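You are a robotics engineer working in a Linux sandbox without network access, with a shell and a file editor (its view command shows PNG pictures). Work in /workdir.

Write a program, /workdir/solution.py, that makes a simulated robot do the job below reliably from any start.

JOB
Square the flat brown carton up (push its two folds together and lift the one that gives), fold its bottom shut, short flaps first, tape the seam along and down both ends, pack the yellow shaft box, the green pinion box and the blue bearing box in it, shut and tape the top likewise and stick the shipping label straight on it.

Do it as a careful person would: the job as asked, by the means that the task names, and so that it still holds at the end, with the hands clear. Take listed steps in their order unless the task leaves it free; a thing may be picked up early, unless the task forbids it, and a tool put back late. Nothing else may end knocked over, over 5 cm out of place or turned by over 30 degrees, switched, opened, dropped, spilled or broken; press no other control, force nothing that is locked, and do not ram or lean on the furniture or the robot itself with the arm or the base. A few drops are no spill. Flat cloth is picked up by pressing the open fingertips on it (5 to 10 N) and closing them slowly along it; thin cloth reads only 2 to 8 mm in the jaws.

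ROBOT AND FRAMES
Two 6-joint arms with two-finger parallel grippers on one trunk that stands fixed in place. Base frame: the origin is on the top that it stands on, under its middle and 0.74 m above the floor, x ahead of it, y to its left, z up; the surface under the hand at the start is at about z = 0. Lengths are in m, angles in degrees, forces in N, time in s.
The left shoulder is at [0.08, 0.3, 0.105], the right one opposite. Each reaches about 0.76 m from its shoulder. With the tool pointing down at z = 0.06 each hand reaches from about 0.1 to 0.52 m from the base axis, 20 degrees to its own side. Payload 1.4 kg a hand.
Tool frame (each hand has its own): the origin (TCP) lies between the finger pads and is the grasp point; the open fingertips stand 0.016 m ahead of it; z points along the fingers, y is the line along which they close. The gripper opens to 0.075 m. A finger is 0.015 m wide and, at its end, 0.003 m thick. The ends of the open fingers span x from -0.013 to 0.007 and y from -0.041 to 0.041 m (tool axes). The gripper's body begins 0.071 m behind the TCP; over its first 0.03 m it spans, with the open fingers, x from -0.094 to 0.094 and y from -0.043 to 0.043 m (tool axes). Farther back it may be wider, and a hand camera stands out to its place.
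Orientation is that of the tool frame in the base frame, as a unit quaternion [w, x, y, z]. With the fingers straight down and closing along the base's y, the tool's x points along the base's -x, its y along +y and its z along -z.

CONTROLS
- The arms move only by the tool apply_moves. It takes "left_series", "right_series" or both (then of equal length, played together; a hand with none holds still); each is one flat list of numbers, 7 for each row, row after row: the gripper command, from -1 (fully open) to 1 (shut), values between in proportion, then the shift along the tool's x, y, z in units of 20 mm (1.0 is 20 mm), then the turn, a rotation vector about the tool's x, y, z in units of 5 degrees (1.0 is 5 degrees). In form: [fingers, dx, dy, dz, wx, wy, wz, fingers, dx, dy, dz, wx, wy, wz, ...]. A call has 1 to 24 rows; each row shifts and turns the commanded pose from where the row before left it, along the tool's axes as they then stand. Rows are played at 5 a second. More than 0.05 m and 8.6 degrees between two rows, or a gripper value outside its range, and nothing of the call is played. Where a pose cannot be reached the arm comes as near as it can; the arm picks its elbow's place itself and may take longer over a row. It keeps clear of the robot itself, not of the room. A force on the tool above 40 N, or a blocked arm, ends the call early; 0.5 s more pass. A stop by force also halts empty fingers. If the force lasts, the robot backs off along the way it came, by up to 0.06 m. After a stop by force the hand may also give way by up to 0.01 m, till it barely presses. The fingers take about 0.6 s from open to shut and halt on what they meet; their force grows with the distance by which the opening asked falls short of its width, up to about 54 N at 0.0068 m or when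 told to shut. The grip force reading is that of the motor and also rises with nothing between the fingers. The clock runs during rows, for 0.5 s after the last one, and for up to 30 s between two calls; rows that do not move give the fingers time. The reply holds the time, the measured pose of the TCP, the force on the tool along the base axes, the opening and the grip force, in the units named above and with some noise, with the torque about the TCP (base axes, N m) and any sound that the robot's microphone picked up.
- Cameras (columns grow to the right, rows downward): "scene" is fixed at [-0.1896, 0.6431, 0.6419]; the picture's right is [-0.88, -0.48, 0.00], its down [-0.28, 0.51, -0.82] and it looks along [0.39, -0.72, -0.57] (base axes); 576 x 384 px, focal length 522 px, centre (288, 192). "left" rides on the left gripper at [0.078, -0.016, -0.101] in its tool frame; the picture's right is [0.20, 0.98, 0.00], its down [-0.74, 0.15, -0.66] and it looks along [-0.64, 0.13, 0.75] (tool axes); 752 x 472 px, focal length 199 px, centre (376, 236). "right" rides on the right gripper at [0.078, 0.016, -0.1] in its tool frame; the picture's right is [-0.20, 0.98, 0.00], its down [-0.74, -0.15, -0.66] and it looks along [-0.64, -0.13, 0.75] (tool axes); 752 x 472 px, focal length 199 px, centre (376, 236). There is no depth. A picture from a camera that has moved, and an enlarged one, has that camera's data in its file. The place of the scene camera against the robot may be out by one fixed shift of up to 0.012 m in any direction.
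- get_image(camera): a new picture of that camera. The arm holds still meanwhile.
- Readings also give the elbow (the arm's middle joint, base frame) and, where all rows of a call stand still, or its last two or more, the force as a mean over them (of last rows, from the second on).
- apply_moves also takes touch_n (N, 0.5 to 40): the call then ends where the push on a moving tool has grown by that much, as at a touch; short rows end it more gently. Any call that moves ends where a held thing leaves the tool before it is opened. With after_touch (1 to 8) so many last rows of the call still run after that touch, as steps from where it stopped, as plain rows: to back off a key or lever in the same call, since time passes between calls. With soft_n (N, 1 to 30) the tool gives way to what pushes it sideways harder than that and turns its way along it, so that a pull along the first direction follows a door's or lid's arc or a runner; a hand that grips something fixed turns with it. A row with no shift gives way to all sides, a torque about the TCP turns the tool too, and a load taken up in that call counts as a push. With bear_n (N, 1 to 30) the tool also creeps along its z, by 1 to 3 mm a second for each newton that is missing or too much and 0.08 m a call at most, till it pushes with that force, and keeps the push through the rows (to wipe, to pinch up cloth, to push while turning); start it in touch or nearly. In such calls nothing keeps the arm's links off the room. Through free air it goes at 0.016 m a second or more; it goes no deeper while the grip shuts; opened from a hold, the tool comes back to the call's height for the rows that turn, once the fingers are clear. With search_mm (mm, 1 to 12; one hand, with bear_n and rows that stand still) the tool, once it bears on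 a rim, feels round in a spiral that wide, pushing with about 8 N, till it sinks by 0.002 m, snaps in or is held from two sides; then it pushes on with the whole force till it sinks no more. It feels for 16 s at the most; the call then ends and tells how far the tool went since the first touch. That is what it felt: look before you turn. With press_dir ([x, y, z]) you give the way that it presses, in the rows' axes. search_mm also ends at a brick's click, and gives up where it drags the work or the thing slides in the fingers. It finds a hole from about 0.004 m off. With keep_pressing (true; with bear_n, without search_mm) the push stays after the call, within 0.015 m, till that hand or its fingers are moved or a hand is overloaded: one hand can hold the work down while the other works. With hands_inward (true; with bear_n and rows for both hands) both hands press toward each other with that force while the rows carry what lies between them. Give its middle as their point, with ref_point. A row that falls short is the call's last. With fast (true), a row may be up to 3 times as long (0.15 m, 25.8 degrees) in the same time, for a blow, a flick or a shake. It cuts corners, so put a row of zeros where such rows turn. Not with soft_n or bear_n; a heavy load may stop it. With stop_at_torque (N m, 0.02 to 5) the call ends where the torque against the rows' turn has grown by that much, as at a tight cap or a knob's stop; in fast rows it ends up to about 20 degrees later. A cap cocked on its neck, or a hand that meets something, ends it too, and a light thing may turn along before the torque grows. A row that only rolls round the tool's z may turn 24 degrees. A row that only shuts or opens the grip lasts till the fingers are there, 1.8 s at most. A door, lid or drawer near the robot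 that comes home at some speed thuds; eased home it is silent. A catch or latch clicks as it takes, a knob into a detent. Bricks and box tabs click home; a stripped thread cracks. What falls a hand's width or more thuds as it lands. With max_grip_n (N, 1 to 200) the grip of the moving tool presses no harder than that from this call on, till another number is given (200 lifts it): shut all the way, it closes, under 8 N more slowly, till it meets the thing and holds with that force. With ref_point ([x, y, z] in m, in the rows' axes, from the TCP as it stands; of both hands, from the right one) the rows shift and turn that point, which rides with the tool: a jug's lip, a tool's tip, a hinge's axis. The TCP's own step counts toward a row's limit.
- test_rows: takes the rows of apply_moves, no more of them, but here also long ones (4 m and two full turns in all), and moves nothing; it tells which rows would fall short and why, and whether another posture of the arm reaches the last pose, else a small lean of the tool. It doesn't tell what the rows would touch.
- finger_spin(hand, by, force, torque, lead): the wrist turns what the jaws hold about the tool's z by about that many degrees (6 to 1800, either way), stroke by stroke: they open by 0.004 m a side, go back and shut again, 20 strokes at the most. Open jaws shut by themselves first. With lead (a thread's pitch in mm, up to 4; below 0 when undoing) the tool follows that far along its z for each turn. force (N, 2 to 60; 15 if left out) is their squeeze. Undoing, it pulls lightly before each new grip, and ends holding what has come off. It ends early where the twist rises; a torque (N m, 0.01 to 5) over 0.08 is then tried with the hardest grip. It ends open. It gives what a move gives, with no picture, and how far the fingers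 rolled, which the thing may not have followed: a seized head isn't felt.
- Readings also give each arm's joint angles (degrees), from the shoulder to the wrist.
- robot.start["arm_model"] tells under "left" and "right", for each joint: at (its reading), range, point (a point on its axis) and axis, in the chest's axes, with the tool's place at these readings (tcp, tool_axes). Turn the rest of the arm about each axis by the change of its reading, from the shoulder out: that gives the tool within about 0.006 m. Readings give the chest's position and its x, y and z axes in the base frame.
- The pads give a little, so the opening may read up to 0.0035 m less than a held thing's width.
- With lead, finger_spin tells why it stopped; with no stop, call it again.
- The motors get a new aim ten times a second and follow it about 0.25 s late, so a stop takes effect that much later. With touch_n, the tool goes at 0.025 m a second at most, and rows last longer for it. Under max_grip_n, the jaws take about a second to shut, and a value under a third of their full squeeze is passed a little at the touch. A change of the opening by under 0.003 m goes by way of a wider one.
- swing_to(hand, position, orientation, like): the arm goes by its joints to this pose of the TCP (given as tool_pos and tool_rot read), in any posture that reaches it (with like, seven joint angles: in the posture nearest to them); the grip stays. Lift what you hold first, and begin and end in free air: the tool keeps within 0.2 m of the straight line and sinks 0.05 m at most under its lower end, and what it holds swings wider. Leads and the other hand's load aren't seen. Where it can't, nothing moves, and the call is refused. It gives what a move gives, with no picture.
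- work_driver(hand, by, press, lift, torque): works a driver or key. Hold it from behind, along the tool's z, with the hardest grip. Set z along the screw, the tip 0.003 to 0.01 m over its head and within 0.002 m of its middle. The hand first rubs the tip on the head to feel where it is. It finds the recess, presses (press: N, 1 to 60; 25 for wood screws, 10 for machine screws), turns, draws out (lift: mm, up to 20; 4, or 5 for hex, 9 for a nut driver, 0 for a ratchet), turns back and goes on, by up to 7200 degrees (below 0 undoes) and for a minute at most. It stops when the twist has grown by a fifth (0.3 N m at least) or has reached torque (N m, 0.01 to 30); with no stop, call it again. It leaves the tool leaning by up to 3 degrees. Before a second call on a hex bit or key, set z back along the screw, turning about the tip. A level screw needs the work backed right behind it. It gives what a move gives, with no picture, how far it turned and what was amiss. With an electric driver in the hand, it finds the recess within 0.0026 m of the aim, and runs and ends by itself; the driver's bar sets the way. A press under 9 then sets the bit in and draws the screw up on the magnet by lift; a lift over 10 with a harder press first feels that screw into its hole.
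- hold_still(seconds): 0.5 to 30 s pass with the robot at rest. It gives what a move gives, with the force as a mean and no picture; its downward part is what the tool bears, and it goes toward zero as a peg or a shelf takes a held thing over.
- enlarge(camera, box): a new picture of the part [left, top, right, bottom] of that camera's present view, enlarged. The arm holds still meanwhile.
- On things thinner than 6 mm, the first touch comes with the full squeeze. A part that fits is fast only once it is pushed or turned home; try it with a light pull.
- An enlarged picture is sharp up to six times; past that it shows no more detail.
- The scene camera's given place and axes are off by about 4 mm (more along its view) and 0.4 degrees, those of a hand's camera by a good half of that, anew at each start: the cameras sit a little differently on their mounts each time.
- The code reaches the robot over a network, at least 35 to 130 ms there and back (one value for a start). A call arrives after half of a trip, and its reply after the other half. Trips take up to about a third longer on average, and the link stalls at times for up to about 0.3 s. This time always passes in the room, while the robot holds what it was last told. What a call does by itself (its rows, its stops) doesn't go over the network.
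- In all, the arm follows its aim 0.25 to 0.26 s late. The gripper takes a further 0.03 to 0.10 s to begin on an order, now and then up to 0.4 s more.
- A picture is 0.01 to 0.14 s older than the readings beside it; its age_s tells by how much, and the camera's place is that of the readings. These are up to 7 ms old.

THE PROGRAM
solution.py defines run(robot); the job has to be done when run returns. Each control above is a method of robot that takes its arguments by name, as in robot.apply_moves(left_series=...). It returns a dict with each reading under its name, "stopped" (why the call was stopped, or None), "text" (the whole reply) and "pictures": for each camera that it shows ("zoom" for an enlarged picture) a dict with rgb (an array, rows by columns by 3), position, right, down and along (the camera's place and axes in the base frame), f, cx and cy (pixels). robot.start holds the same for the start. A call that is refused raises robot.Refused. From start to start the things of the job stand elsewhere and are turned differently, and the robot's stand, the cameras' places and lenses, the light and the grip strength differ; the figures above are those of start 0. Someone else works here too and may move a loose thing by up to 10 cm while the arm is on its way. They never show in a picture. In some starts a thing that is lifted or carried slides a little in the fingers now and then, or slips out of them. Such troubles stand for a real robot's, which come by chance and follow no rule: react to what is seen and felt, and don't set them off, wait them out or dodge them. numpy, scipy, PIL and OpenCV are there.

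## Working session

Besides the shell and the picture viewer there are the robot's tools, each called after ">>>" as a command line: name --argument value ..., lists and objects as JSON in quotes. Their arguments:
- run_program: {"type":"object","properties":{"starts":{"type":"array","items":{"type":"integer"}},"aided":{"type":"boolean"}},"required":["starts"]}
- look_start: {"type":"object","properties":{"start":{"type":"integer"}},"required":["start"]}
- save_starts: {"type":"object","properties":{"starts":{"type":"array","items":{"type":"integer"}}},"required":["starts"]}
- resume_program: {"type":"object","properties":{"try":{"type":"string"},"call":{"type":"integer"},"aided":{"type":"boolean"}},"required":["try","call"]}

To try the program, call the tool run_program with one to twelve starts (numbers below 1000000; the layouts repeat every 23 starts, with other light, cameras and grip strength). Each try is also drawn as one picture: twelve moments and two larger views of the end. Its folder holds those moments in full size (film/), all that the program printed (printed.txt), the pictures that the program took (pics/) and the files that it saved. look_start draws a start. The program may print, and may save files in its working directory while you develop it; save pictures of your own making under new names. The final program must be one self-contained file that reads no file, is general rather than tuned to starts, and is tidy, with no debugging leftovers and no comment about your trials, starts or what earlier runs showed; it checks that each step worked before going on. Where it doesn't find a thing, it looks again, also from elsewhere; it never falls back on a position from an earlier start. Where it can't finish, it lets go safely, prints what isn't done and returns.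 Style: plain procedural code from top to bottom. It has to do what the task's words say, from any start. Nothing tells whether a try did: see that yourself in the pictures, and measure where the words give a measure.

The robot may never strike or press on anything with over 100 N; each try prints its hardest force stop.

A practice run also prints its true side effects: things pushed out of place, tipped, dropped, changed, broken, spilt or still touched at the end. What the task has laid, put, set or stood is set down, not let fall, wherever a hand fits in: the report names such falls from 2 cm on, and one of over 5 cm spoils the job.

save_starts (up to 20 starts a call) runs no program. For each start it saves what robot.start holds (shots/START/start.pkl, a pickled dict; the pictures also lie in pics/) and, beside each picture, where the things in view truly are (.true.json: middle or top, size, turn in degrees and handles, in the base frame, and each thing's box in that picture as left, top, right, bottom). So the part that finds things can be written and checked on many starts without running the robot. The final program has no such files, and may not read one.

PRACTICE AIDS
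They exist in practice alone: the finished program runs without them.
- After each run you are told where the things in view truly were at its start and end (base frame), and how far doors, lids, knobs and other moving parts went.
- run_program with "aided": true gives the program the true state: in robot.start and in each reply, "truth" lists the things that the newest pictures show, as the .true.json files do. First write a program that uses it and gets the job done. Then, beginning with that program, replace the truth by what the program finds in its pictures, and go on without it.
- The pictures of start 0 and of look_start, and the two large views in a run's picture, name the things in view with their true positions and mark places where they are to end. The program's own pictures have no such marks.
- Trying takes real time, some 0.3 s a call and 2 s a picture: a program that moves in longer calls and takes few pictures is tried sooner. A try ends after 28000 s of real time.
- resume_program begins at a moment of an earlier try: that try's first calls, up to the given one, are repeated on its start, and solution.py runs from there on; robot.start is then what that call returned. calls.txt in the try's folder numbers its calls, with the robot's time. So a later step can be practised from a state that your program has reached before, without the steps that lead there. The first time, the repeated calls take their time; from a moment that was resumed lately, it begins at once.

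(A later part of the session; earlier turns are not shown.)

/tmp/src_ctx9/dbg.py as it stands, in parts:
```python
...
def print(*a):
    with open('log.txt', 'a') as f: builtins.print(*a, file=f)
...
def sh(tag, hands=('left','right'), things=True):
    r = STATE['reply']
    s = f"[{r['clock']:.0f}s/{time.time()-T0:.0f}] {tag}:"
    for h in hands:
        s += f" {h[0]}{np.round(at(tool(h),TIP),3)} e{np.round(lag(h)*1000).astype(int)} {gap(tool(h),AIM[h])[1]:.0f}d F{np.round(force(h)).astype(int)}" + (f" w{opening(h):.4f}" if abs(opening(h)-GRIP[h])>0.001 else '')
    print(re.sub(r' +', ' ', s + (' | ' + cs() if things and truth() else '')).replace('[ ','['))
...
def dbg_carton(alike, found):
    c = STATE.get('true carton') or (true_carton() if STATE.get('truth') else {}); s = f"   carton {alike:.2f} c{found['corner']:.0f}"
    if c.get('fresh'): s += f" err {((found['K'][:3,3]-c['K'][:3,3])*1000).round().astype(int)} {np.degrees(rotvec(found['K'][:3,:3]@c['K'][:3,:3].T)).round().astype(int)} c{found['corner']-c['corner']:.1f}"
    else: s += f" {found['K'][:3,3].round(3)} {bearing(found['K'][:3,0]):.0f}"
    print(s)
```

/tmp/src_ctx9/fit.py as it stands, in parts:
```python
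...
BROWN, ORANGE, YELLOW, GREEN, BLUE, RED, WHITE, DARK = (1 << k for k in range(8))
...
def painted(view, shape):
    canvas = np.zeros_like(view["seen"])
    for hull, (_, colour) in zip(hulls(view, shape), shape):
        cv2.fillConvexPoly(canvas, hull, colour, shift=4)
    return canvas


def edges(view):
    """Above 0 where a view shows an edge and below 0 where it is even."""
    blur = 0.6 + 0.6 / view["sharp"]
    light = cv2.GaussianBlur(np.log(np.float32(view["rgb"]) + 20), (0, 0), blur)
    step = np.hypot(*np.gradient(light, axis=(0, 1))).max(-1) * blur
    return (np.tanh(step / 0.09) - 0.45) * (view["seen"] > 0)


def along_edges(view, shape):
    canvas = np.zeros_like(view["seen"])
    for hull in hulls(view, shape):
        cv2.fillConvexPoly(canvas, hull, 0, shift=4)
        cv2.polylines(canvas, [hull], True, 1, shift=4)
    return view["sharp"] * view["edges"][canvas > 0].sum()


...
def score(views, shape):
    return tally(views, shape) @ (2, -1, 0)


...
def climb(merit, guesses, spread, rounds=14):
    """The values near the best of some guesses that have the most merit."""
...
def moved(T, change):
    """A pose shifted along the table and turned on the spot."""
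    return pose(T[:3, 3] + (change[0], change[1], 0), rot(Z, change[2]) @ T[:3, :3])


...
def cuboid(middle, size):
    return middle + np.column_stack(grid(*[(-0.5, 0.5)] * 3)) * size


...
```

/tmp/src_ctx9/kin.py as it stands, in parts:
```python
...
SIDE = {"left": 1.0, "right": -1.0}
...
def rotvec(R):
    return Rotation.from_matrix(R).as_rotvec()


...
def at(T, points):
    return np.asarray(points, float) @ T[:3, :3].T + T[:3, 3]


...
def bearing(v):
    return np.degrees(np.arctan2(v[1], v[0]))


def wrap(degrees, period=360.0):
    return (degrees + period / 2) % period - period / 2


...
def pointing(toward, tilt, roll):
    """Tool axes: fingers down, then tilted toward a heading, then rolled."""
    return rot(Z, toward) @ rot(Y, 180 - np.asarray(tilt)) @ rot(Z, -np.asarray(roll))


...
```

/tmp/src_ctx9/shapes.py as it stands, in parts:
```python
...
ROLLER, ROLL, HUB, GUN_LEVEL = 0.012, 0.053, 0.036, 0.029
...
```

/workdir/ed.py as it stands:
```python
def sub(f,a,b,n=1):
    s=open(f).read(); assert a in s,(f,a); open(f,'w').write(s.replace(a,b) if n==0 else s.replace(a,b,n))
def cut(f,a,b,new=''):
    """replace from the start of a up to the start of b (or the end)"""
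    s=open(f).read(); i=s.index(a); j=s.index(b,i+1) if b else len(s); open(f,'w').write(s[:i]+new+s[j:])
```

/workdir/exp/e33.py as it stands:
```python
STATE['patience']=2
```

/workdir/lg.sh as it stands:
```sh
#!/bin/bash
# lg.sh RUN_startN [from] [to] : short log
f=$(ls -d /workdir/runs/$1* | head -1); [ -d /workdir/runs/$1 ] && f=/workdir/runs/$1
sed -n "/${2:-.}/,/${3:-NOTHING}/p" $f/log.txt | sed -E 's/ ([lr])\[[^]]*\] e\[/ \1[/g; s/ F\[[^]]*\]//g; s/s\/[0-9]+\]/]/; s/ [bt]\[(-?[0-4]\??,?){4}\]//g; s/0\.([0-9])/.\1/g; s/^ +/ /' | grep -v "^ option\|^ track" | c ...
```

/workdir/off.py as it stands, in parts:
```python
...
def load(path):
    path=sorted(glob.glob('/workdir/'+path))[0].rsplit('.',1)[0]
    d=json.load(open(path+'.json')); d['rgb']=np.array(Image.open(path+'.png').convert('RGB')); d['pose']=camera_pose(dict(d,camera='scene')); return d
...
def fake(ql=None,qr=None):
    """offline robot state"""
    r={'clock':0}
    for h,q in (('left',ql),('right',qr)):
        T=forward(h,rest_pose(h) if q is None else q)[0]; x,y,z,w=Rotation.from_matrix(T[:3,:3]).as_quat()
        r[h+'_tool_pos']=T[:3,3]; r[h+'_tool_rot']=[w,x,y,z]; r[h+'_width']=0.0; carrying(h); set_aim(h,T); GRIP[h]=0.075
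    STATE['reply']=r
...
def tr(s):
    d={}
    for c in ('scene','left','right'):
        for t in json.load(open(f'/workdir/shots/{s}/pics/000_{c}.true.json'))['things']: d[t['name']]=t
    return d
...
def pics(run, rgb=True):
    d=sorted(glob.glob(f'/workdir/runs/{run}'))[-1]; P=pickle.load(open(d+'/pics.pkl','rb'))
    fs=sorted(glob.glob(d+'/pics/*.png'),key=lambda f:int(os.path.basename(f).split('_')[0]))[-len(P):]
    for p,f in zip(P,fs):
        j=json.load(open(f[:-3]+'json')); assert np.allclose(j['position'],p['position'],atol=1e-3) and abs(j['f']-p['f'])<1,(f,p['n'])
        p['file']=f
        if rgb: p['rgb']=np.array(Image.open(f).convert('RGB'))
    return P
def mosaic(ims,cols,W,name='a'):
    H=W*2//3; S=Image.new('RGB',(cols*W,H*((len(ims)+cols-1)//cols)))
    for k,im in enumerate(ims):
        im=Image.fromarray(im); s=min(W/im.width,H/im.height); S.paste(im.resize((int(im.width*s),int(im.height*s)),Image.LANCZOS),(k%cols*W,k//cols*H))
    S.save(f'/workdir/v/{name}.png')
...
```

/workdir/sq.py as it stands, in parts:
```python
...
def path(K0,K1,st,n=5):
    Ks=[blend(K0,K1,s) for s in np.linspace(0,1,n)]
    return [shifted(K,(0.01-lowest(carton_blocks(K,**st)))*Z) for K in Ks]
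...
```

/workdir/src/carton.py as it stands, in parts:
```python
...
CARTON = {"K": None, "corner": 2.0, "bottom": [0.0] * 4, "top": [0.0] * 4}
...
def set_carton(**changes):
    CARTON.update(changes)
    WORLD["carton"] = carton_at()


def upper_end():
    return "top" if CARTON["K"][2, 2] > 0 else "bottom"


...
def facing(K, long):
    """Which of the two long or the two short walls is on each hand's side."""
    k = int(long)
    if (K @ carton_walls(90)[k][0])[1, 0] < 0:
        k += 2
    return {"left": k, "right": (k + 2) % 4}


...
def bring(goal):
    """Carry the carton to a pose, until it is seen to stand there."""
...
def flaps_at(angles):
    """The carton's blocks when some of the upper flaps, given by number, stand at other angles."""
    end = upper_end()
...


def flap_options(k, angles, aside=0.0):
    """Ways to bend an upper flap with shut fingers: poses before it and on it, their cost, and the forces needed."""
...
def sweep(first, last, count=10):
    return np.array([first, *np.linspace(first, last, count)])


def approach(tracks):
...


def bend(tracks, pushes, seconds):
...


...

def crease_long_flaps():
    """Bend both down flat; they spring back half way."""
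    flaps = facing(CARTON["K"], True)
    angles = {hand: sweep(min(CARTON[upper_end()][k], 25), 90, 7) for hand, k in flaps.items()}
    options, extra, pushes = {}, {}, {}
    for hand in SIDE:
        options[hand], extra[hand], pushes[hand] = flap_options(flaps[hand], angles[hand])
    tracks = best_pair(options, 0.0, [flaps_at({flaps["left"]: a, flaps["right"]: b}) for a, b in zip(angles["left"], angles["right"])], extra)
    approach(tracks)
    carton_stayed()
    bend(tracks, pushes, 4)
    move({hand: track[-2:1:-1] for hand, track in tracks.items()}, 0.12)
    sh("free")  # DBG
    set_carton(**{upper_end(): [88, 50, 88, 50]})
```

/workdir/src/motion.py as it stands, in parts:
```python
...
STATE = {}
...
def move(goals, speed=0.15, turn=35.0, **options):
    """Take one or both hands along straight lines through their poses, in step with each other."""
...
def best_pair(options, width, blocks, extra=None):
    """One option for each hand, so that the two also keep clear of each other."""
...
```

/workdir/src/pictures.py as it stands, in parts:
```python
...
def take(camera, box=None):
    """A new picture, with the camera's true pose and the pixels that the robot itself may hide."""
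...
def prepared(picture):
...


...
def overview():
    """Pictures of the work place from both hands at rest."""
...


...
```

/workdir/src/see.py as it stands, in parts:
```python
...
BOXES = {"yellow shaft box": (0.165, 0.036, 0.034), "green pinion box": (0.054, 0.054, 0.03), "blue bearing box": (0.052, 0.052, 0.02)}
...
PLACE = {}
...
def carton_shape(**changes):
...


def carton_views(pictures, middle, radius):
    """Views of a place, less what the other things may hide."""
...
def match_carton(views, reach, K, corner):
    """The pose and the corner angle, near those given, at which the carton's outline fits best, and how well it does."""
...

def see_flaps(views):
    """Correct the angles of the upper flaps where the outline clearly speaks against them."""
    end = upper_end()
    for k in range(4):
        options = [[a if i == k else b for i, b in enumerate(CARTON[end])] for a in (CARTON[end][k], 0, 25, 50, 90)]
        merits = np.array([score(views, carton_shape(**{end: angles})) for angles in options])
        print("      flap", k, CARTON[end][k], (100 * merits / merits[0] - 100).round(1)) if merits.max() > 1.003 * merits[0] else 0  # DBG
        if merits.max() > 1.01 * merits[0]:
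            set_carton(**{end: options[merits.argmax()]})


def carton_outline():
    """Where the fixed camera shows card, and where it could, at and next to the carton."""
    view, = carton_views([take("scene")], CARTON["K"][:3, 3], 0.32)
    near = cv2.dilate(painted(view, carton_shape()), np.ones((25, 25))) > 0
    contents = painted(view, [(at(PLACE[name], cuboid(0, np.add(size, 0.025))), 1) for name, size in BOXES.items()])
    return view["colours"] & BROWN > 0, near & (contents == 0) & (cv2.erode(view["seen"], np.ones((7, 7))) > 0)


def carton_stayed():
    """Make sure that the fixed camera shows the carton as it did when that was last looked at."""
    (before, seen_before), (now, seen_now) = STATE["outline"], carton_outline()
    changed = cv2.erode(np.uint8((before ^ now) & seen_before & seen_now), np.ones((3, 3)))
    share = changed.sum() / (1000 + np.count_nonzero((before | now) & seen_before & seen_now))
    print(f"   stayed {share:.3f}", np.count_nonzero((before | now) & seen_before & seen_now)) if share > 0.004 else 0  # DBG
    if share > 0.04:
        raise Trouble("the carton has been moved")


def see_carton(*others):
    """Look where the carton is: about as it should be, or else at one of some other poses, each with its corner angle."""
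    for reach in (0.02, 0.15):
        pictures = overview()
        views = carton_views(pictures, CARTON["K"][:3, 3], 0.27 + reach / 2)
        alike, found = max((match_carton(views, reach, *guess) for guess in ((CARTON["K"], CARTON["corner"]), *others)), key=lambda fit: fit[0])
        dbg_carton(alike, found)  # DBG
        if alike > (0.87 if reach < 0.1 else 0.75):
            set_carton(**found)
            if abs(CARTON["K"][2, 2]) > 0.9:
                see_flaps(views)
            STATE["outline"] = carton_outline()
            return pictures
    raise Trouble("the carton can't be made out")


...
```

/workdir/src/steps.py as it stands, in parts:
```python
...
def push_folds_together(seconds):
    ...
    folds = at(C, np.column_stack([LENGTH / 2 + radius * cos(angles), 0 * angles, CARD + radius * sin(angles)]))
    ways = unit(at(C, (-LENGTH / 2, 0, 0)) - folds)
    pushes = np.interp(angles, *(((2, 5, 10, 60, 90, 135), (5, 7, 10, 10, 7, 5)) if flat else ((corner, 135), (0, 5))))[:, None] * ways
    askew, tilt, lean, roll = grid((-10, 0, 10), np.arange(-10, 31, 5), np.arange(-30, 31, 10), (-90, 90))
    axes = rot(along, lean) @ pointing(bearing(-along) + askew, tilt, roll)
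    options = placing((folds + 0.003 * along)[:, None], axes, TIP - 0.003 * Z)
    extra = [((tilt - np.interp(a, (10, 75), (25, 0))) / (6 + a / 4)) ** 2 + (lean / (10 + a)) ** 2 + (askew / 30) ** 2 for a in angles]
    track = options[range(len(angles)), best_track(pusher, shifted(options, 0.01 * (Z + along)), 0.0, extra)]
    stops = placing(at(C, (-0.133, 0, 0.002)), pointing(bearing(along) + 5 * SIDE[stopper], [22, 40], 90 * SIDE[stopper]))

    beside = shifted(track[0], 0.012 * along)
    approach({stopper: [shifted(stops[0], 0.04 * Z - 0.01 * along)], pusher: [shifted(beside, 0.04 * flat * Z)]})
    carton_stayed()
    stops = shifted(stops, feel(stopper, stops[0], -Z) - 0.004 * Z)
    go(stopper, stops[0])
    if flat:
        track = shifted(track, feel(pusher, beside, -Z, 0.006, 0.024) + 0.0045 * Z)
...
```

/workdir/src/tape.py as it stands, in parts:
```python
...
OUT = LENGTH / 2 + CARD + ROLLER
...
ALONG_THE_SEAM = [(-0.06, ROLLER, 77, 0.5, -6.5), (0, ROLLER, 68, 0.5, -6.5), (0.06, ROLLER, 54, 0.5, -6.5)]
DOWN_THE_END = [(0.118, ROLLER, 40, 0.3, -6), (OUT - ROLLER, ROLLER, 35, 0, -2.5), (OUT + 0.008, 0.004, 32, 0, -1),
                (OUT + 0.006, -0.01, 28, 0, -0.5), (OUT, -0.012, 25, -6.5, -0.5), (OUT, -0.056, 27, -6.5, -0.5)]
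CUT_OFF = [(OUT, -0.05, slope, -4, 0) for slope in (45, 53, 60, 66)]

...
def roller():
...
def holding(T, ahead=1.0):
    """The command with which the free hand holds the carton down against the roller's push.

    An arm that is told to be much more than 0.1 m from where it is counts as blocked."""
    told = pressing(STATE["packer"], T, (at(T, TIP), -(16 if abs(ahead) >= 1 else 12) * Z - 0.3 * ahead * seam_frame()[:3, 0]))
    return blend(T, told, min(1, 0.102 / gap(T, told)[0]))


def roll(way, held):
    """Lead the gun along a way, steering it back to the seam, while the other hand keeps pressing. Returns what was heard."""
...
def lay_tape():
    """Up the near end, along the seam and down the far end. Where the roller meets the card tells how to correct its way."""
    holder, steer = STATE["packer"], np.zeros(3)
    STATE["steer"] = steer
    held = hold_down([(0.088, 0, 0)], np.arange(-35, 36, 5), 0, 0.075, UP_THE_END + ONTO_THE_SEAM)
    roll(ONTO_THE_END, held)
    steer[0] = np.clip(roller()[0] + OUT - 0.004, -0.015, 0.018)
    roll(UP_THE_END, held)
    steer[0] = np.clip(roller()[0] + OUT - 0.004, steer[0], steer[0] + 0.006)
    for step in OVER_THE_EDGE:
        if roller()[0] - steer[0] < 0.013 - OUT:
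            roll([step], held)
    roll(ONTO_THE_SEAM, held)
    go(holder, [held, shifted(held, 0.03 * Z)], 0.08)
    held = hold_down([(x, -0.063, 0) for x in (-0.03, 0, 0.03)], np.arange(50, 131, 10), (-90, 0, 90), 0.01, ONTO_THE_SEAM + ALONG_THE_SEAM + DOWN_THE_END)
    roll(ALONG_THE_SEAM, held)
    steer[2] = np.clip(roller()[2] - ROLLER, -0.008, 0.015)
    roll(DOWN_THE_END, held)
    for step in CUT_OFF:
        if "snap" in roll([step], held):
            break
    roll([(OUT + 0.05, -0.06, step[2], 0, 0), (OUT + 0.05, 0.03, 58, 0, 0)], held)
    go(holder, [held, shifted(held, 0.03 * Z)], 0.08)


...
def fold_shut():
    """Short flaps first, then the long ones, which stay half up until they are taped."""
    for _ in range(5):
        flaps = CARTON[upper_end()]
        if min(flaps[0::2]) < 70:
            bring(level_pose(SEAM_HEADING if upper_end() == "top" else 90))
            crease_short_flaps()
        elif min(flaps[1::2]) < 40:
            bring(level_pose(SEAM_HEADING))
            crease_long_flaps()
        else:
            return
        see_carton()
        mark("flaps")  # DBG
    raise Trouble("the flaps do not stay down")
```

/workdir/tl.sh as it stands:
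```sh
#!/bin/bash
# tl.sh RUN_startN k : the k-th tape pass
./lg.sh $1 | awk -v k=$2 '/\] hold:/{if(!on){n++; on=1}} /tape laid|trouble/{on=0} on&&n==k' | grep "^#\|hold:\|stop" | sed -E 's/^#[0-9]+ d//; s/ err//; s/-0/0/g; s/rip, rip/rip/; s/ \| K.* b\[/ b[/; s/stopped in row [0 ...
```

View /workdir/v/a.png

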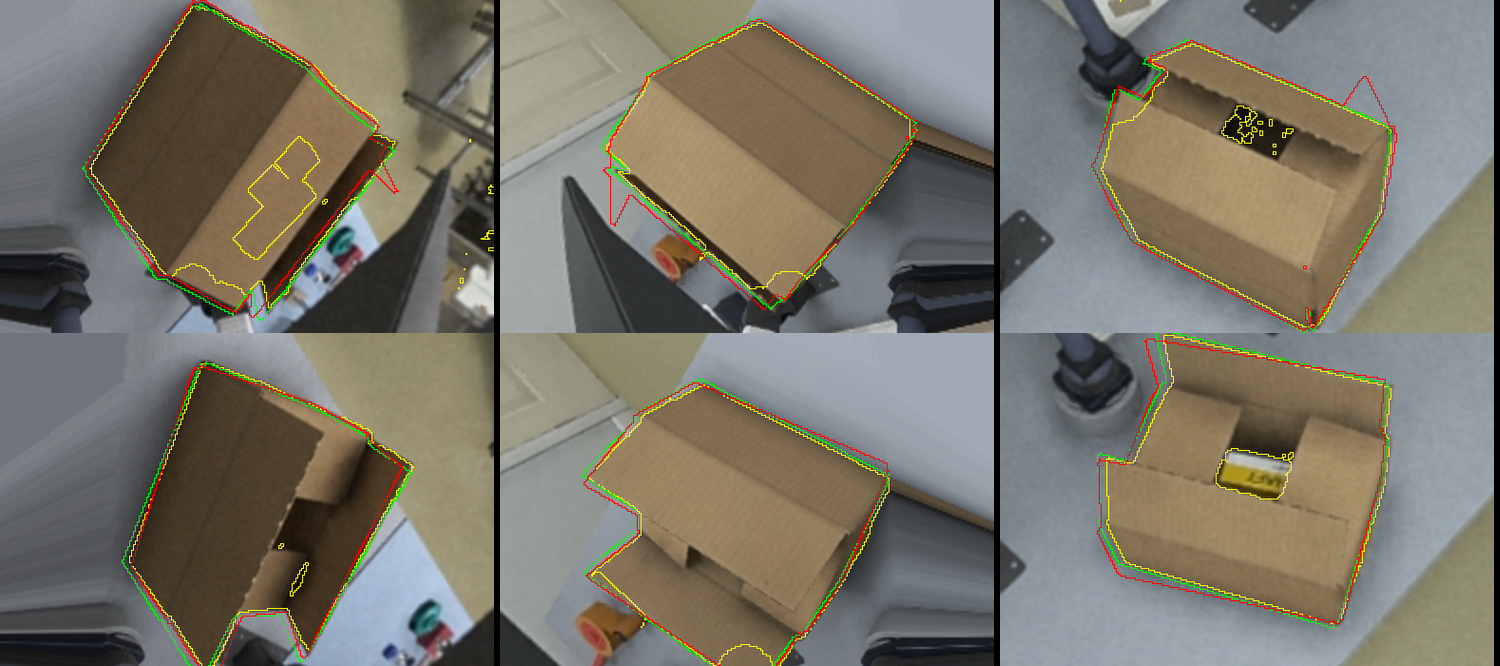

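```bash
cd /workdir && cat > /tmp/a.py <<'E'
exec(open('/workdir/off.py').read())
for s in range(23):
    try: d=tr(s)
    except Exception as e: print(s,'-'); continue
    g=lambda n: d.get(n,{}).get('size')
    print(s,[g('flat brown carton'+n) for n in ('',' back wall',' left wall',' right wall',' back top flap')],[g(n) for n in ('yellow shaft box','green pinion box','blue bearing box','red tape gun','shipping label')])
E
python3 /tmp/a.py | sed 's/0\././g; s/, /,/g'
```

```text
0 [[.24,.101,.004],None,None,None,None] [[.165,.036,.034],[.054,.054,.03],[.052,.052,.02],[.307,.125,.058],[.076,.1,.0]]
1 [[.24,.101,.004],None,None,None,None] [[.165,.036,.034],[.054,.054,.03],[.052,.052,.02],[.307,.125,.058],[.076,.1,.0]]
2 [None,None,None,None,None] [[.165,.036,.034],[.054,.054,.03],[.052,.052,.02],[.307,.125,.058],[.076,.1,.0]]
3 [[.24,.101,.004],None,None,None,None] [[.165,.036,.034],[.054,.054,.03],[.052,.052,.02],[.307,.125,.058],[.076,.1,.0]]
4 [[.24,.101,.004],None,None,None,None] [[.165,.036,.034],None,[.052,.052,.02],None,[.076,.1,.0]]
5 [[.24,.101,.004],None,None,None,None] [[.165,.036,.034],[.054,.054,.03],[.052,.052,.02],[.307,.125,.058],[.076,.1,.0]]
6 [[.24,.101,.004],None,None,None,None] [[.165,.036,.034],[.054,.054,.03],[.052,.052,.02],[.307,.125,.058],[.076,.1,.0]]
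7 [[.24,.101,.004],None,None,None,None] [[.165,.036,.034],[.054,.054,.03],[.052,.052,.02],[.307,.125,.058],[.076,.1,.0]]
8 [[.24,.101,.004],None,None,None,None] [[.165,.036,.034],[.054,.054,.03],[.052,.052,.02],[.307,.125,.058],[.076,.1,.0]]
9 [[.24,.101,.004],None,None,None,None] [[.165,.036,.034],[.054,.054,.03],[.052,.052,.02],[.307,.125,.058],[.076,.1,.0]]
10 [[.24,.101,.004],None,None,None,None] [[.165,.036,.034],[.054,.054,.03],[.052,.052,.02],[.307,.125,.058],[.076,.1,.0]]
11 [None,None,None,None,None] [[.165,.036,.034],[.054,.054,.03],[.052,.052,.02],[.307,.125,.058],[.076,.1,.0]]
12 [None,None,None,None,None] [[.165,.036,.034],[.054,.054,.03],[.052,.052,.02],[.307,.125,.058],[.076,.1,.0]]
13 [None,None,None,None,None] [[.165,.036,.034],[.054,.054,.03],[.052,.052,.02],[.307,.125,.058],[.076,.1,.0]]
14 [None,None,None,None,None] [[.165,.036,.034],[.054,.054,.03],[.052,.052,.02],[.307,.125,.058],[.076,.1,.0]]
15 [[.24,.101,.004],None,None,None,None] [[.165,.036,.034],[.054,.054,.03],[.052,.052,.02],[.307,.125,.058],[.076,.1,.0]]
16 [None,None,None,None,None] [[.165,.036,.034],None,[.052,.052,.02],[.307,.125,.058],[.076,.1,.0]]
17 [None,None,None,None,None] [[.165,.036,.034],[.054,.054,.03],[.052,.052,.02],[.307,.125,.058],[.076,.1,.0]]
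18 [None,None,None,None,None] [[.165,.036,.034],[.054,.054,.03],[.052,.052,.02],[.307,.125,.058],[.076,.1,.0]]
19 [None,None,None,None,None] [[.165,.036,.034],[.054,.054,.03],None,[.307,.125,.058],[.076,.1,.0]]
20 [None,None,None,None,None] [[.165,.036,.034],[.054,.054,.03],[.052,.052,.02],[.307,.125,.058],[.076,.1,.0]]
21 [[.24,.101,.004],None,None,None,None] [[.165,.036,.034],None,[.052,.052,.02],[.307,.125,.058],[.076,.1,.0]]
22 [[.24,.101,.004],None,None,None,None] [[.165,.036,.034],[.054,.054,.03],[.052,.052,.02],[.307,.125,.058],[.076,.1,.0]]
```

```bash
cd /workdir && cat > /tmp/a.py <<'E'
exec(open('/workdir/off.py').read())
done=set()
for r in sorted(glob.glob('/workdir/runs/0[56]*'))[::-1]:
    s=int(r.split('start')[1])
    if s in done or not os.path.exists(r+'/snaps.pkl'): continue
    S=pickle.load(open(r+'/snaps.pkl','rb')); d=pickle.loads(S[max(S)]).get('SEEN',{})
    g=lambda n: sorted(d.get(n,{}).get('size',[]))[1:]
    if g('c back wall'):
        done.add(s); print(s,[g('c'+n) for n in ('',' back wall',' left wall',' right wall',' back top flap',' left top flap')])
E
python3 /tmp/a.py | sed 's/0\././g; s/, /,/g' | sort -n
```

```text
(no output)
```

```bash
cd /workdir && cat > /tmp/a.py <<'E'
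exec(open('/workdir/off.py').read())
S=pickle.load(open('/workdir/runs/068_start18/snaps.pkl','rb')); d=pickle.loads(S[max(S)]).get('SEEN',{})
for n in ('c','c back wall','c left top flap'): print(d.get(n))
done=set()
for r in sorted(glob.glob('/workdir/runs/0[56]*'))[::-1]:
    s=int(r.split('start')[1])
    if s in done or not os.path.exists(r+'/pics.pkl'): continue
    P=pickle.load(open(r+'/pics.pkl','rb')); out={}
    for p in P:
        t=p['truth']
        def dist(a,b,k='centre',k2=None):
            if a in t and b in t: out.setdefault((a,b,k2),[]).append(np.linalg.norm(np.subtract(t[a][k],t[b][k2 or k])))
        if p['carton'].get('corner',0)>85:
            dist('c left wall','c right wall'); dist('c','c back wall'); dist('c back top flap','c back bottom flap','pivot'); dist('c back top flap','c back top flap','pivot','centre')
    if out: done.add(s); print(s,[round(float(np.median(v)),4) for k,v in sorted(out.items(),key=str)])
E
python3 /tmp/a.py | sed 's/0\././g; s/, /,/g' | sort -n
```

```text
{'name': 'flat brown carton back wall','centre': [.218,.082,.052],'moves': 'turns','axis': [.0,.0,-1.0],'pivot': [.11,.029,.052],'now': 88.9,'shut_open': [9.0,.0]}
{'name': 'flat brown carton left top flap','centre': [.328,.038,.08],'handles': [[.299,.026,.065]],'moves': 'turns','axis': [.41,-.91,.0],'pivot': [.363,.054,.099],'now': 116.1,'shut_open': [9.0,.0]}
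{'name': 'flat brown carton','centre': [.288,-.077,.052],'size': [.24,.101,.004],'yaw': -155.0,'tilt': 90,'foot_top_z': [.002,.103]}
1 [.101,.043,.2435,.1737]
3 [.101,.043,.2438,.1737]
4 [.101,.043,.1733]
5 [.101,.043,.2436,.1736]
6 [.101,.043,.2438,.1736]
7 [.101,.043,.2434,.174]
8 [.101,.043,.2439,.1736]
9 [.102,.043,.244,.1731]
10 [.101,.043,.2433,.1736]
11 [.101,.043,.2441,.1736]
13 [.101,.043,.2437,.1731]
14 [.101,.043,.2438,.1735]
15 [.101,.043,.2435,.174]
16 [.101,.043,.2434,.174]
17 [.101,.043,.2438,.1735]
18 [.101,.043,.2435,.1736]
19 [.101,.043,.2437,.174]
20 [.101,.043,.2439,.1739]
21 [.101,.043,.2439,.1735]
22 [.101,.043,.2439,.1736]
```

```bash
cd /workdir && cat > /tmp/mkset.py <<'E'
exec(open('/workdir/off.py').read())
out=[]
for run in sys.argv[2:]:
    fake(); S=pickle.load(open(f'/workdir/runs/{run}/snaps.pkl','rb')); v=pickle.loads(S[max(S)])
    for k in ('HOME','EYE','JOINT_ERROR','BASE_ERROR','CAMERA_ERROR','TINT','STATE'): globals()[k].update(v[k])
    P=pics(run,False)
    I=[i for i in range(22,len(P)-2) if [p['camera'] for p in P[i:i+3]]==['left','right','scene']][:22]
    for i in I:
        snap=pickle.loads(S[max(k for k in S if k<=P[i+2]['n'])])
        for k in ('WORLD','CARTON','PLACE','GRIP','LOAD'): globals()[k].clear(); globals()[k].update(snap[k])
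        c=P[i+2]['carton']
        if not c.get('fresh') or c['corner']<60: continue
        ps=[]
        for p in P[i:i+3]:
            p=dict(p,rgb=np.array(Image.open(p['file']).convert('RGB'))); STATE['reply']=p['reply']; prepared(p); ps.append(p)
        out.append(dict(run=run,n=P[i]['n'],views=carton_views(ps,CARTON['K'][:3,3],0.28),CARTON=dict(CARTON),true=c))
pickle.dump(out,open(sys.argv[1],'wb')); print(len(out))
E
(python3 /tmp/mkset.py /tmp/setA.pkl 068_start18 068_start20 067_start11 &  python3 /tmp/mkset.py /tmp/setB.pkl 068_start21 067_start14 067_start15 ; wait)
cat > /tmp/fitv.py <<'E'
exec(open('/workdir/off.py').read())
import time
D=pickle.load(open(sys.argv[1],'rb')); res={}
def yerr(K,c): return np.degrees(rotvec(K[:3,:3]@c['K'][:3,:3].T))[2]
for d in D:
    CARTON.update(d['CARTON']); c=d['true']; V=d['views']; K=CARTON['K']; co=CARTON['corner']
    if abs(K[2,2])<0.9: continue
    r=[yerr(K,c)]
    r.append(yerr(match_carton(V[2:],0.01,K,co)[1]['K'],c))
    r.append(yerr(match_carton(V,0.01,K,co)[1]['K'],c))
    def merit(x): return sum(score([v],carton_shape(K=moved(K,(*x[2*i:2*i+2],x[-1])),corner=90.5)) for i,v in enumerate(V))
    x=climb(merit,[np.zeros(7)],[0.004]*6+[2],10); r.append(yerr(moved(K,(0,0,x[-1])),c))
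    W=[dict(v,edges=edges(v)) for v in V]
    def merit(x,W=W):
        s=carton_shape(K=moved(K,x),corner=90.5); return score(W,s)+6*sum(along_edges(v,s) for v in W)
    x=climb(merit,[np.zeros(3)],[0.004]*2+[2],10); r.append(yerr(moved(K,x),c))
    x=climb(lambda x:merit(x,W[2:]),[np.zeros(3)],[0.006]*2+[2],10); r.append(yerr(moved(K,x),c))
    res.setdefault(d['run'],[]).append(r)
for k,r in res.items(): r=np.array(r); print(k,len(r),'rms',np.sqrt((r**2).mean(0)).round(1),'max',np.abs(r).max(0).round(1))
E
time (python3 /tmp/fitv.py /tmp/setA.pkl & python3 /tmp/fitv.py /tmp/setB.pkl; wait)
```

```text
46
50
068_start21 12 rms [2.1 0.3 0.8 1.  1.2 1.2] max [3.3 0.8 1.4 1.6 1.8 2.3]
067_start14 13 rms [1.2 0.9 2.4 1.9 2.4 1.6] max [2.2 1.4 8.3 5.7 7.3 3.1]
067_start15 11 rms [0.8 0.6 0.7 1.2 0.7 0.9] max [1.2 1.5 1.7 1.9 1.3 1.6]
068_start18 17 rms [3.8 1.6 2.2 0.9 1.  0.6] max [5.2 2.8 3.1 1.7 1.5 1.6]
068_start20 11 rms [2.  1.2 0.8 1.2 0.7 1.2] max [3.  2.5 1.4 1.9 1.7 1.7]
067_start11 14 rms [1.  1.3 1.  0.8 1.  0.9] max [1.6 3.1 2.  1.6 1.7 1.8]
real	2m17.732s
user	4m13.305s
sys	0m0.309s
```

```bash
cd /workdir && cp -r src /tmp/src_ctx10 && cat ed.py && grep -n "= see_carton\|carton_outline" src/*.py && python3 - <<'E'
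exec(open('/workdir/ed.py').read())
s=open('/workdir/src/see.py').read()
a=s.index('def see_flaps'); b=s.index('def carton_stayed')
s=s[:a]+'''def see_flaps(views):
    """Correct the angles of the upper flaps where the outline clearly speaks against them, the worst one first."""
    end = upper_end()
    for _ in range(4):
        options = [CARTON[end]] + [[a if i == k else b for i, b in enumerate(CARTON[end])] for k in range(4) for a in (0, 25, 50, 90)]
        merits = np.array([score(views, carton_shape(**{end: angles})) for angles in options])
        if merits.max() < 1.012 * merits[0]:
            return
        print("      flaps", CARTON[end], options[merits.argmax()], (100 * merits.max() / merits[0] - 100).round(1))  # DBG
        set_carton(**{end: options[merits.argmax()]})
        set_carton(**match_carton(views, 0.01, CARTON["K"], CARTON["corner"])[1])


def see_heading(scene):
    """From afar, the fixed camera tells better than the hands' cameras how the standing carton is turned."""
    K = CARTON["K"]
    alike, found = match_carton(carton_views([scene], K[:3, 3], 0.28), 0.01, K, CARTON["corner"])
    if alike > 0.8:
        set_carton(K=moved(K, (0, 0, 0.7 * np.clip(wrap(bearing(found["K"][:3, 0]) - bearing(K[:3, 0])), -7, 7))))
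    dbg_carton(alike, CARTON)  # DBG


def carton_outline(scene):
    """Where the fixed camera shows card, and where it could, at and next to the carton."""
    view, = carton_views([scene], CARTON["K"][:3, 3], 0.32)
    near = cv2.dilate(painted(view, carton_shape()), np.ones((25, 25))) > 0
    contents = painted(view, [(at(PLACE[name], cuboid(0, np.add(size, 0.025))), 1) for name, size in BOXES.items()])
    return view["colours"] & BROWN > 0, near & (contents == 0) & (cv2.erode(view["seen"], np.ones((7, 7))) > 0)


'''+s[b:]
s=s.replace('''STATE["outline"], carton_outline()''','''STATE["outline"], carton_outline(take("scene"))''')
s=s.replace('''        pictures = overview()
        views = carton_views(pictures, CARTON["K"][:3, 3], 0.27 + reach / 2)''','''        views = carton_views(overview(), CARTON["K"][:3, 3], 0.27 + reach / 2)''')
s=s.replace('''            if abs(CARTON["K"][2, 2]) > 0.9:
                see_flaps(views)
            STATE["outline"] = carton_outline()
            return pictures
''','''            scene = take("scene")
            if abs(CARTON["K"][2, 2]) > 0.9:
                see_flaps(views)
                see_heading(scene)
            STATE["outline"] = carton_outline(scene)
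            return
''')
s=s.replace('''STATE["outline"] = carton_outline()''','''STATE["outline"] = carton_outline(take("scene"))''')
open('/workdir/src/see.py','w').write(s)

s=open('/workdir/src/carton.py').read()
a=s.index('def crease_long_flaps')
s=s[:a]+'''def crease_long_flaps():
    """Bend both down flat; they spring back half way.

    One that already leans in goes first. It then holds the short flaps and the carton down for the other one."""
    flaps = facing(CARTON["K"], True)
    now = {hand: CARTON[upper_end()][k] for hand, k in flaps.items()}
    angles = {hand: sweep(min(now[hand], 25), 90, 7) for hand in SIDE}
    second, first = sorted(SIDE, key=now.get)
    if now[first] > now[second] + 15:
        angles = {first: np.append(angles[first], [90] * 7), second: np.insert(angles[second], 1, [angles[second][0]] * 7)}
    options, extra, pushes = {}, {}, {}
    for hand in SIDE:
        options[hand], extra[hand], pushes[hand] = flap_options(flaps[hand], angles[hand])
    pushes[first][8:] *= 2.3
    tracks = best_pair(options, 0.0, [flaps_at({flaps["left"]: a, flaps["right"]: b}) for a, b in zip(angles["left"], angles["right"])], extra)
    approach(tracks)
    carton_stayed()
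    bend(tracks, pushes, 4)
    move({first: tracks[first][6:1:-1], second: tracks[second][-2:-7:-1]}, 0.12)
    sh("free")  # DBG
    set_carton(**{upper_end(): [88, 50, 88, 50]})
'''
open('/workdir/src/carton.py','w').write(s)
s=open('/workdir/src/tape.py').read()
s=s.replace('min(1, 0.102 / gap','min(1, 0.093 / gap').replace('much more than 0.1 m','more than 0.1 m')
s=s.replace('''        if min(flaps[0::2]) < 70:
            bring(''','''        if min(flaps[0::2]) < 70 and max(flaps[1::2]) < 40:
            bring(''')
open('/workdir/src/tape.py','w').write(s)
s=open('/workdir/src/steps.py').read()
s=s.replace('pointing(bearing(along) + 5 * SIDE[stopper], [22, 40], 90 * SIDE[stopper])','pointing(bearing(along) + np.array([5, 13]) * SIDE[stopper], [22, 46], 90 * SIDE[stopper])')
open('/workdir/src/steps.py','w').write(s)
E
./tl.sh 068_start16 1 | tail -14 | cut -c1-200; grep "   tape " runs/068_start16/log.txt
```

```text
def sub(f,a,b,n=1):
    s=open(f).read(); assert a in s,(f,a); open(f,'w').write(s.replace(a,b) if n==0 else s.replace(a,b,n))
def cut(f,a,b,new=''):
    """replace from the start of a up to the start of b (or the end)"""
    s=open(f).read(); i=s.index(a); j=s.index(b,i+1) if b else len(s); open(f,'w').write(s[:i]+new+s[j:])
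src/see.py:184:def carton_outline():
src/see.py:194:    (before, seen_before), (now, seen_now) = STATE["outline"], carton_outline()
src/see.py:213:            STATE["outline"] = carton_outline()
src/see.py:239:            STATE["outline"] = carton_outline()
[373] hold: r[25 49 79] 19d b[90,90,90,90];[4 6 3] a77[-7 5 -10] K[-1 2] -1 ;[3 2 4] a77[-8 5 -9] K[-1 2] -1 ;[7 2 3] a78[-9 5 -8] K[-1 2] -1 rip;[9 0 4] a78[-9 5 -9] K[0 1] -1 ;[11 -1 4] a78[-9 5 -9]
   tape ##################################################################################........
   tape #################################################################################
   tape ##################################################################################......##
   tape #################################################################################
```

```bash
cd /workdir && ./tl.sh 068_start16 1 | tr ';' '\n' | tail -13 | tr '\n' ';'; echo; ./tl.sh 068_start16 2 | tr ';' '\n' | tail -13| tr '\n' ';'; echo; ./tl.sh 068_start16 3 | tr ';' '\n' | tail -13| tr '\n' ';'; echo;  ./tl.sh 068_start20 1 | tr ';' '\n' | tail -13| tr '\n' ';'
```

```text
[9 2 4] a68[-8 4 -5] K[3 1] 0 rip;[7 1 3] a54[-10 3 -5] K[3 1] 0 rip;[14 -2 2] a41[-10 2 -3] K[3 1] 0 rip;[15 -3 -3] a37[-9 3 -3] K[3 1] 0 ;[12 0 5] a33[-10 2 -3] K[3 1] 0 ;[13 -1 9] a29[-10 2 -3] K[3 1] 0 ;[-29 23 27] a18[-10 3 -2] K[1 1] 0 rip;[-49 17 67] a11[-9 5 1] K[1 1] 0 ;[-58 10 61] a29[-9 5 -1] K[1 1] 0 ;[-60 5 61] a39[-10 6 -1] K[1 1] 0 snap, rip;[10 -11 12] a53[-8 4 -5] K[1 1] 0 rip;[13 -5 11] a59[-6 5 -5] K[1 1] 0 ;;
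[12 3 3] a69[-7 3 -4] K[6 2] -1 rip;[10 0 2] a54[-9 3 -4] K[6 2] -1 rip;[11 -1 1] a40[-9 1 -3] K[6 2] -1 rip;[17 -2 -4] a37[-9 2 -3] K[6 2] -1 ;[15 -2 3] a34[-9 1 -2] K[6 2] -1 ;[13 -2 9] a29[-8 1 -2] K[6 2] -1 ;[6 3 14] a25[-6 2 -1] K[5 2] -1 rip;[6 2 14] a26[-5 3 -2] K[5 2] -1 rip;[5 0 8] a44[-4 2 -5] K[5 2] -1 ;[6 0 10] a52[-3 3 -5] K[5 2] -1 snap;[11 -3 8] a54[-8 1 -4] K[5 2] -1 ;[14 -1 8] a58[-6 4 -4] K[5 2] -1 ;;
[7 1 3] a78[-5 4 -5] K[1 2] -1 rip;[4 0 2] a69[-7 3 -3] K[1 2] -1 rip;[4 0 1] a54[-8 3 -3] K[1 2] -1 rip;[4 -1 1] a41[-8 2 -1] K[1 2] -1 rip;[6 -3 0] a36[-6 2 -3] K[1 2] -1 ;[7 -3 3] a34[-8 2 -2] K[1 2] -1 ;[7 -2 8] a30[-8 2 -2] K[1 2] -1 ;[-37 20 26] a17[-7 3 -2] K[1 2] -1 rip;[-52 17 66] a9[-6 4 1] K[1 2] -1 ;[-63 7 60] a28[-7 5 0] K[1 2] -1 snap, rip;[ 1 -15 7] a44[-7 3 -3] K[1 2] -1 rip;[5 -6 6] a58[-5 5 -4] K[1 2] -1 ;;
[-2 3 2] a68[-6 0 -3] K[-3 -5] 3 rip;[-2 1 1] a54[-7 -1 -2] K[-3 -5] 3 rip;[-2 0 -1] a40[-7 -1 -1] K[-3 -5] 3 rip;[-1 -1 0] a35[-6 -1 -2] K[-3 -5] 3 ;[3 -1 -3] a33[-6 -1 -2] K[-3 -5] 3 ;[2 0 2] a29[-6 -1 -1] K[-3 -5] 3 ;[-5 1 4] a26[-2 1 -2] K[-5 -5] 3 rip;[-6 0 7] a26[-2 1 -2] K[-5 -5] 3 rip;[-5 1 1] a44[-2 1 -3] K[-5 -5] 3 ;[-4 1 3] a51[-2 1 -4] K[-5 -5] 3 snap;[-1 -3 3] a53[-5 0 -3] K[-5 -5] 3 ;[3 -1 1] a58[-4 1 -4] K[-5 -5] 3 ;;
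```

```bash
cd /workdir && python3 - <<'E'
exec(open('/workdir/ed.py').read())
f='/workdir/src/tape.py'
cut(f,'DOWN_THE_END = [','CUT_OFF = [','''ROUND_THE_EDGE = [(0.118, ROLLER, 40, 0.3, -6), (OUT - ROLLER, ROLLER, 35, 0, -2.5), (OUT + 0.008, 0.004, 32, 0, -1), (OUT + 0.006, -0.01, 28, 0, -0.5)]
DOWN_THE_END = [(OUT, -0.013, 25, -6.5, -0.5), (OUT, -0.055, 27, -6.5, -0.5)]
''')
sub(f,'ONTO_THE_SEAM + ALONG_THE_SEAM + DOWN_THE_END)','ONTO_THE_SEAM + ALONG_THE_SEAM + ROUND_THE_EDGE + DOWN_THE_END)')
sub(f,'''    steer[2] = np.clip(roller()[2] - ROLLER, -0.008, 0.015)
    roll(DOWN_THE_END, held)
''','''    steer[2] = top = np.clip(roller()[2] - ROLLER, -0.008, 0.015)
    for _ in range(3):
        roll(ROUND_THE_EDGE, held)
        steer[2] -= np.clip(roller()[2] - top - ROUND_THE_EDGE[-1][1], 0, 0.008)
        roll(DOWN_THE_END[:1], held)
        if roller()[2] < top + 0.004:
            break
        steer[2] -= 0.005
    roll(DOWN_THE_END[1:], held)
''')
E
./mk.sh exp/e33.py && timeout 200 python3 dry.py 18 -q 2>&1 | tail -8
```

```text
07:46:12
   pair 2173 1327 cost 3.45 0.34 room 0.024
18 clock 676 calls 322 cpu 16
```

```bash
cd /workdir
cat > /tmp/a.py <<'E'
exec(open('/workdir/off.py').read())
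for s in (0,2,12):
    d=tr(s); print(s)
    for n,t in d.items():
        if 'size' in t: print('  ',n,t['centre'],t['size'] if n in('leaflet','label feeder') or 'carton' not in n and s==0 else '',t['yaw'])
mosaic([np.array(Image.open(f'/workdir/shots/{s}/pics/000_scene.png').convert('RGB')) for s in (0,2,12)],3,576)
E
python3 /tmp/a.py; cat dry.py; cat src/kin.py | sed -n 112,181p
```

```text
0
   flat brown carton [0.122, -0.063, 0.002]  -94.0
   yellow shaft box [0.245, 0.159, 0.017] [0.165, 0.036, 0.034] -124.0
# kinematic dry run: python3 dry.py START [-q]
import sys,json,pickle,time,builtins
start=int(sys.argv[1]); quiet='-q' in sys.argv
exec(compile(open('/workdir/solution.py').read(),'solution.py','exec'))
def print(*a):
    s=' '.join(map(str,a))
    if not quiet or (re.search(r'cost .*?(\d\d|[2-9])\.\d\d ',s)) or any(w in s for w in ('clipped','Error','Trouble','File','ot done','Could not')): builtins.print(s[:170] if "File" not in s else s)
RNG=np.random.default_rng(start)
class Fake:
    class Refused(Exception): pass
    def __init__(s):
        s.start=pickle.load(open(f'/workdir/shots/{start}/start.pkl','rb'))
        s.truth={}; s.start0=s.start
        for c in ('scene','left','right'):
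            for t in json.load(open(f'/workdir/shots/{start}/pics/000_{c}.true.json'))['things']: s.truth[t['name']]=t
        if start==4: s.truth.update(pickle.load(open('/workdir/runs/058_start4/pics.pkl','rb'))[0]['truth'])
        s.start['truth']=list(s.truth.values()); s.r=dict(s.start); STATE['reply']=s.r; s.T={h:tool(h) for h in SIDE}; s.calls=0
        if 'SAVED' in globals():
            import zlib,base64; v=pickle.loads(zlib.decompress(base64.b64decode(SAVED))); s.T=dict(v.get('TOLD',v['AIM'])); s.start=s.reply(); s.w=0.022
    def reply(s):
        s.calls+=1
        for h in SIDE:
            x,y,z,w=Rotation.from_matrix(s.T[h][:3,:3]).as_quat(); s.r[h+'_tool_pos']=s.T[h][:3,3].copy(); s.r[h+'_tool_rot']=[w,x,y,z]
        s.r['text']=''; return dict(s.r)
    def apply_moves(s,fast=False,**k):
        for h in SIDE:
            if h+'_series' in k:
                rows=np.reshape(k[h+'_series'],(-1,7))
                for r in rows:
                    if np.linalg.norm(r[1:4])*0.02>0.05*(3 if fast else 1) or np.linalg.norm(r[4:])*5>8.6*(3 if fast else 1) or abs(r[0])>1: raise s.Refused(f'row {r}')
                    s.T[h]=s.T[h]@pose(r[1:4]*0.02,turned_by(np.radians(r[4:]*5)))
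                s.r[h+'_width']=(1-r[0])*0.0375
                if r[0]>0.99:
                    near=[n for n in BOXES if n in PLACE and np.linalg.norm(PLACE[n][:3,3]-AIM[h][:3,3])<(0.06 if "yellow" in n else 0.02)]
                    if near: s.w=BOXES[near[0]][1]
                    elif GUN in PLACE and gap(PLACE[GUN]@GUN_HOLD,AIM[h])[0]<0.03: s.w=0.022
                    elif not len(LOAD[h]): continue
                    s.r[h+'_width']=s.w
        s.r['clock']+=len(rows)*0.2+0.6; return s.reply()
    def test_rows(s,**k): return {'text':''}
    def hold_still(s,seconds): s.r['clock']+=seconds; return s.reply()
    def get_image(s,camera): return {'pictures':{camera:s.start['pictures'][camera]}}
    def enlarge(s,camera,box): return {'pictures':{'zoom':s.start['pictures'][camera]}}
def take(camera,box=None):
    p=dict(f.start0['pictures'][camera],camera=camera); p['pose']=given_pose(p); return p
def solve_errors(p): pass
def learn_tints(p): pass
def lab(t): pass
def see_carton(*a,**k):
    overview()
    if '-n' in sys.argv and sys._getframe(1).f_code.co_name in ('bring','draw_to_middle'): set_carton(K=moved(CARTON['K'],RNG.normal(size=3)*(0.008,0.008,3)))
    if CARTON['corner']==85:
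        c=89 if STATE.get('again') else 79; STATE['again']=1; set_carton(K=sheared(c),corner=c)
def find_flat_carton(p):
    c=true_carton(); set_carton(K=c['K'],corner=c['corner'])
def table_edge(p): return flat_pose(0.315 if start==4 else 0.37,0,0)
def carton_stayed(): pass
def look_inside(): look(STATE['packer'], at(floor_frame(), 0.36 * Z), floor_frame()[:3, 3])
_bl=is_taped
def sampled(p,pts): return {'rgb':np.zeros(pts.shape)}
def is_taped(t): _bl(t); return True
def check_label(): look(STATE["packer"], at(seam_frame(), (0, -0.06, 0.2)), at(seam_frame(), (0, BESIDE_SEAM, 0)))
def roller(): return np.array([STATE['step'][0]+0.005+0.02*(STATE['step'][1]>0.02),0,STATE['step'][1]+0.003])
def spot_in(n,*a):
    if n not in PLACE: put(n,true_pose(n) if true_pose(n) is not None else flat_pose(0.3,-0.3,0,0.01))
    return True
def gunlog(s): STATE['step']=s
def sh(tag,*a): print(f"[{STATE['reply']['clock']:.0f}s/{time.time()-T0:.0f}]",tag)
import os; os.chdir('/tmp')
f=Fake(); run(f); builtins.print(start,'clock',round(f.r['clock']),'calls',f.calls,'cpu',round(time.time()-T0))
    return [v.ravel() for v in np.meshgrid(*values, indexing="ij")]


# ---------------------------------------------------------------- arm kinematics

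UPPER_ARM, FOREARM, WRIST = 0.264, np.array([0.245, 0.06]), 0.074
TCP_FROM_WRIST = np.array([0.044, 0.0, 0.1663])
JOINT_ERROR = {hand: np.zeros(6) for hand in SIDE}      # true angles less those that the motors read
BASE_ERROR = {hand: np.zeros(3) for hand in SIDE}


def arm_base(hand):
    return np.array([0.06, 0.3 * SIDE[hand], 0.105]) + BASE_ERROR[hand]


def joint_limits(hand):
    yaw = (-173, 148) if hand == "left" else (-148, 173)
    low, high = np.array([yaw, (-88, 118), (2, 175), (-87, 87), (-87, 87), (-118, 118)], float).T
    return low + np.maximum(JOINT_ERROR[hand], 0), high + np.minimum(JOINT_ERROR[hand], 0)


def forward(hand, q):
    """Tool pose, and the shoulder, elbow and two wrist points, at joint angles q."""
    q = np.moveaxis(np.asarray(q, float), -1, 0)
    R = rot(Z, q[0])
    shoulder = arm_base(hand) + 0.02 * R[..., 0]
    elbow = shoulder + UPPER_ARM * (R @ rot(Y, q[1]))[..., 2]
    wrist = elbow + R @ rot(Y, q[1] + q[2]) @ [-FOREARM[1], 0, FOREARM[0]]
    R = R @ rot(Y, q[1] + q[2] + q[3])
    centre = wrist + WRIST * R[..., 2]
    R = R @ rot(X, -q[4]) @ rot(Z, -q[5])
    return pose(centre + R @ TCP_FROM_WRIST, R), (shoulder, elbow, wrist, centre)


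def inverse(hand, T):
    """Joint angles for a tool pose, and the degrees left to the nearest limit (below 0: out of reach)."""
    T = np.asarray(T)
    x, y, z = (T[..., :3, k] for k in range(3))
    w = T[..., :3, 3] - T[..., :3, :3] @ TCP_FROM_WRIST - arm_base(hand)
    yaw, out = np.degrees(np.arctan2(w[..., 1], w[..., 0])), np.hypot(w[..., 0], w[..., 1])
    pitch = (np.degrees(np.arctan2(np.sum(z * heading(yaw), -1), z[..., 2])) + 45) % 360 - 45
    swing = np.degrees(np.arcsin(np.clip(np.sum(z * heading(yaw + 90), -1), -1, 1)))
    unrolled = cos(pitch)[..., None] * heading(yaw) - sin(pitch)[..., None] * Z
    roll = np.degrees(np.arctan2(np.sum(unrolled * y, -1), np.sum(unrolled * x, -1)))
    r, h = out - 0.02 - WRIST * sin(pitch), w[..., 2] - WRIST * cos(pitch)
    fore = np.hypot(*FOREARM)
    stretch = (r ** 2 + h ** 2 - UPPER_ARM ** 2 - fore ** 2) / (2 * UPPER_ARM * fore)
    bend = np.degrees(np.arccos(np.clip(stretch, -1, 1)))
    lift = np.degrees(np.arctan2(r, h) - np.arctan2(fore * sin(bend), UPPER_ARM + fore * cos(bend)))
    elbow = bend + np.degrees(np.arctan2(FOREARM[1], FOREARM[0]))
    q = np.stack([yaw, lift, elbow, pitch - lift - elbow, swing, roll], -1)
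    low, high = joint_limits(hand)
    return q, np.minimum.reduce([np.min(q - low, -1), np.min(high - q, -1), (0.99 - stretch) * 100, (out - 0.05) * 300])


def sag(q):
    """The degrees by which the elbow and the wrist give under the arm's own weight, unseen by the motors."""
    pitch = np.sum(q[1:4])
    return 0.4 * np.array([0, 0, sin(q[1] + q[2] - 14), sin(pitch) * (0.5 + 0.7 * cos(q[4])), cos(pitch) * sin(q[4]), 0])


def as_true(hand, T):
    """Where the tool truly is when the motors read T."""
    q = inverse(hand, shifted(T, BASE_ERROR[hand]))[0] + JOINT_ERROR[hand]
    return forward(hand, q + sag(q + sag(q)))[0]


def as_read(hand, T):
    q = inverse(hand, T)[0]
    return shifted(forward(hand, q - sag(q) - JOINT_ERROR[hand])[0], -BASE_ERROR[hand])Traceback (most recent call last):
  File "/tmp/a.py", line 5, in <module>
    if 'size' in t: print('  ',n,t['centre'],t['size'] if n in('leaflet','label feeder') or 'carton' not in n and s==0 else '',t['yaw'])
                                 ~^^^^^^^^^^
KeyError: 'centre'
```

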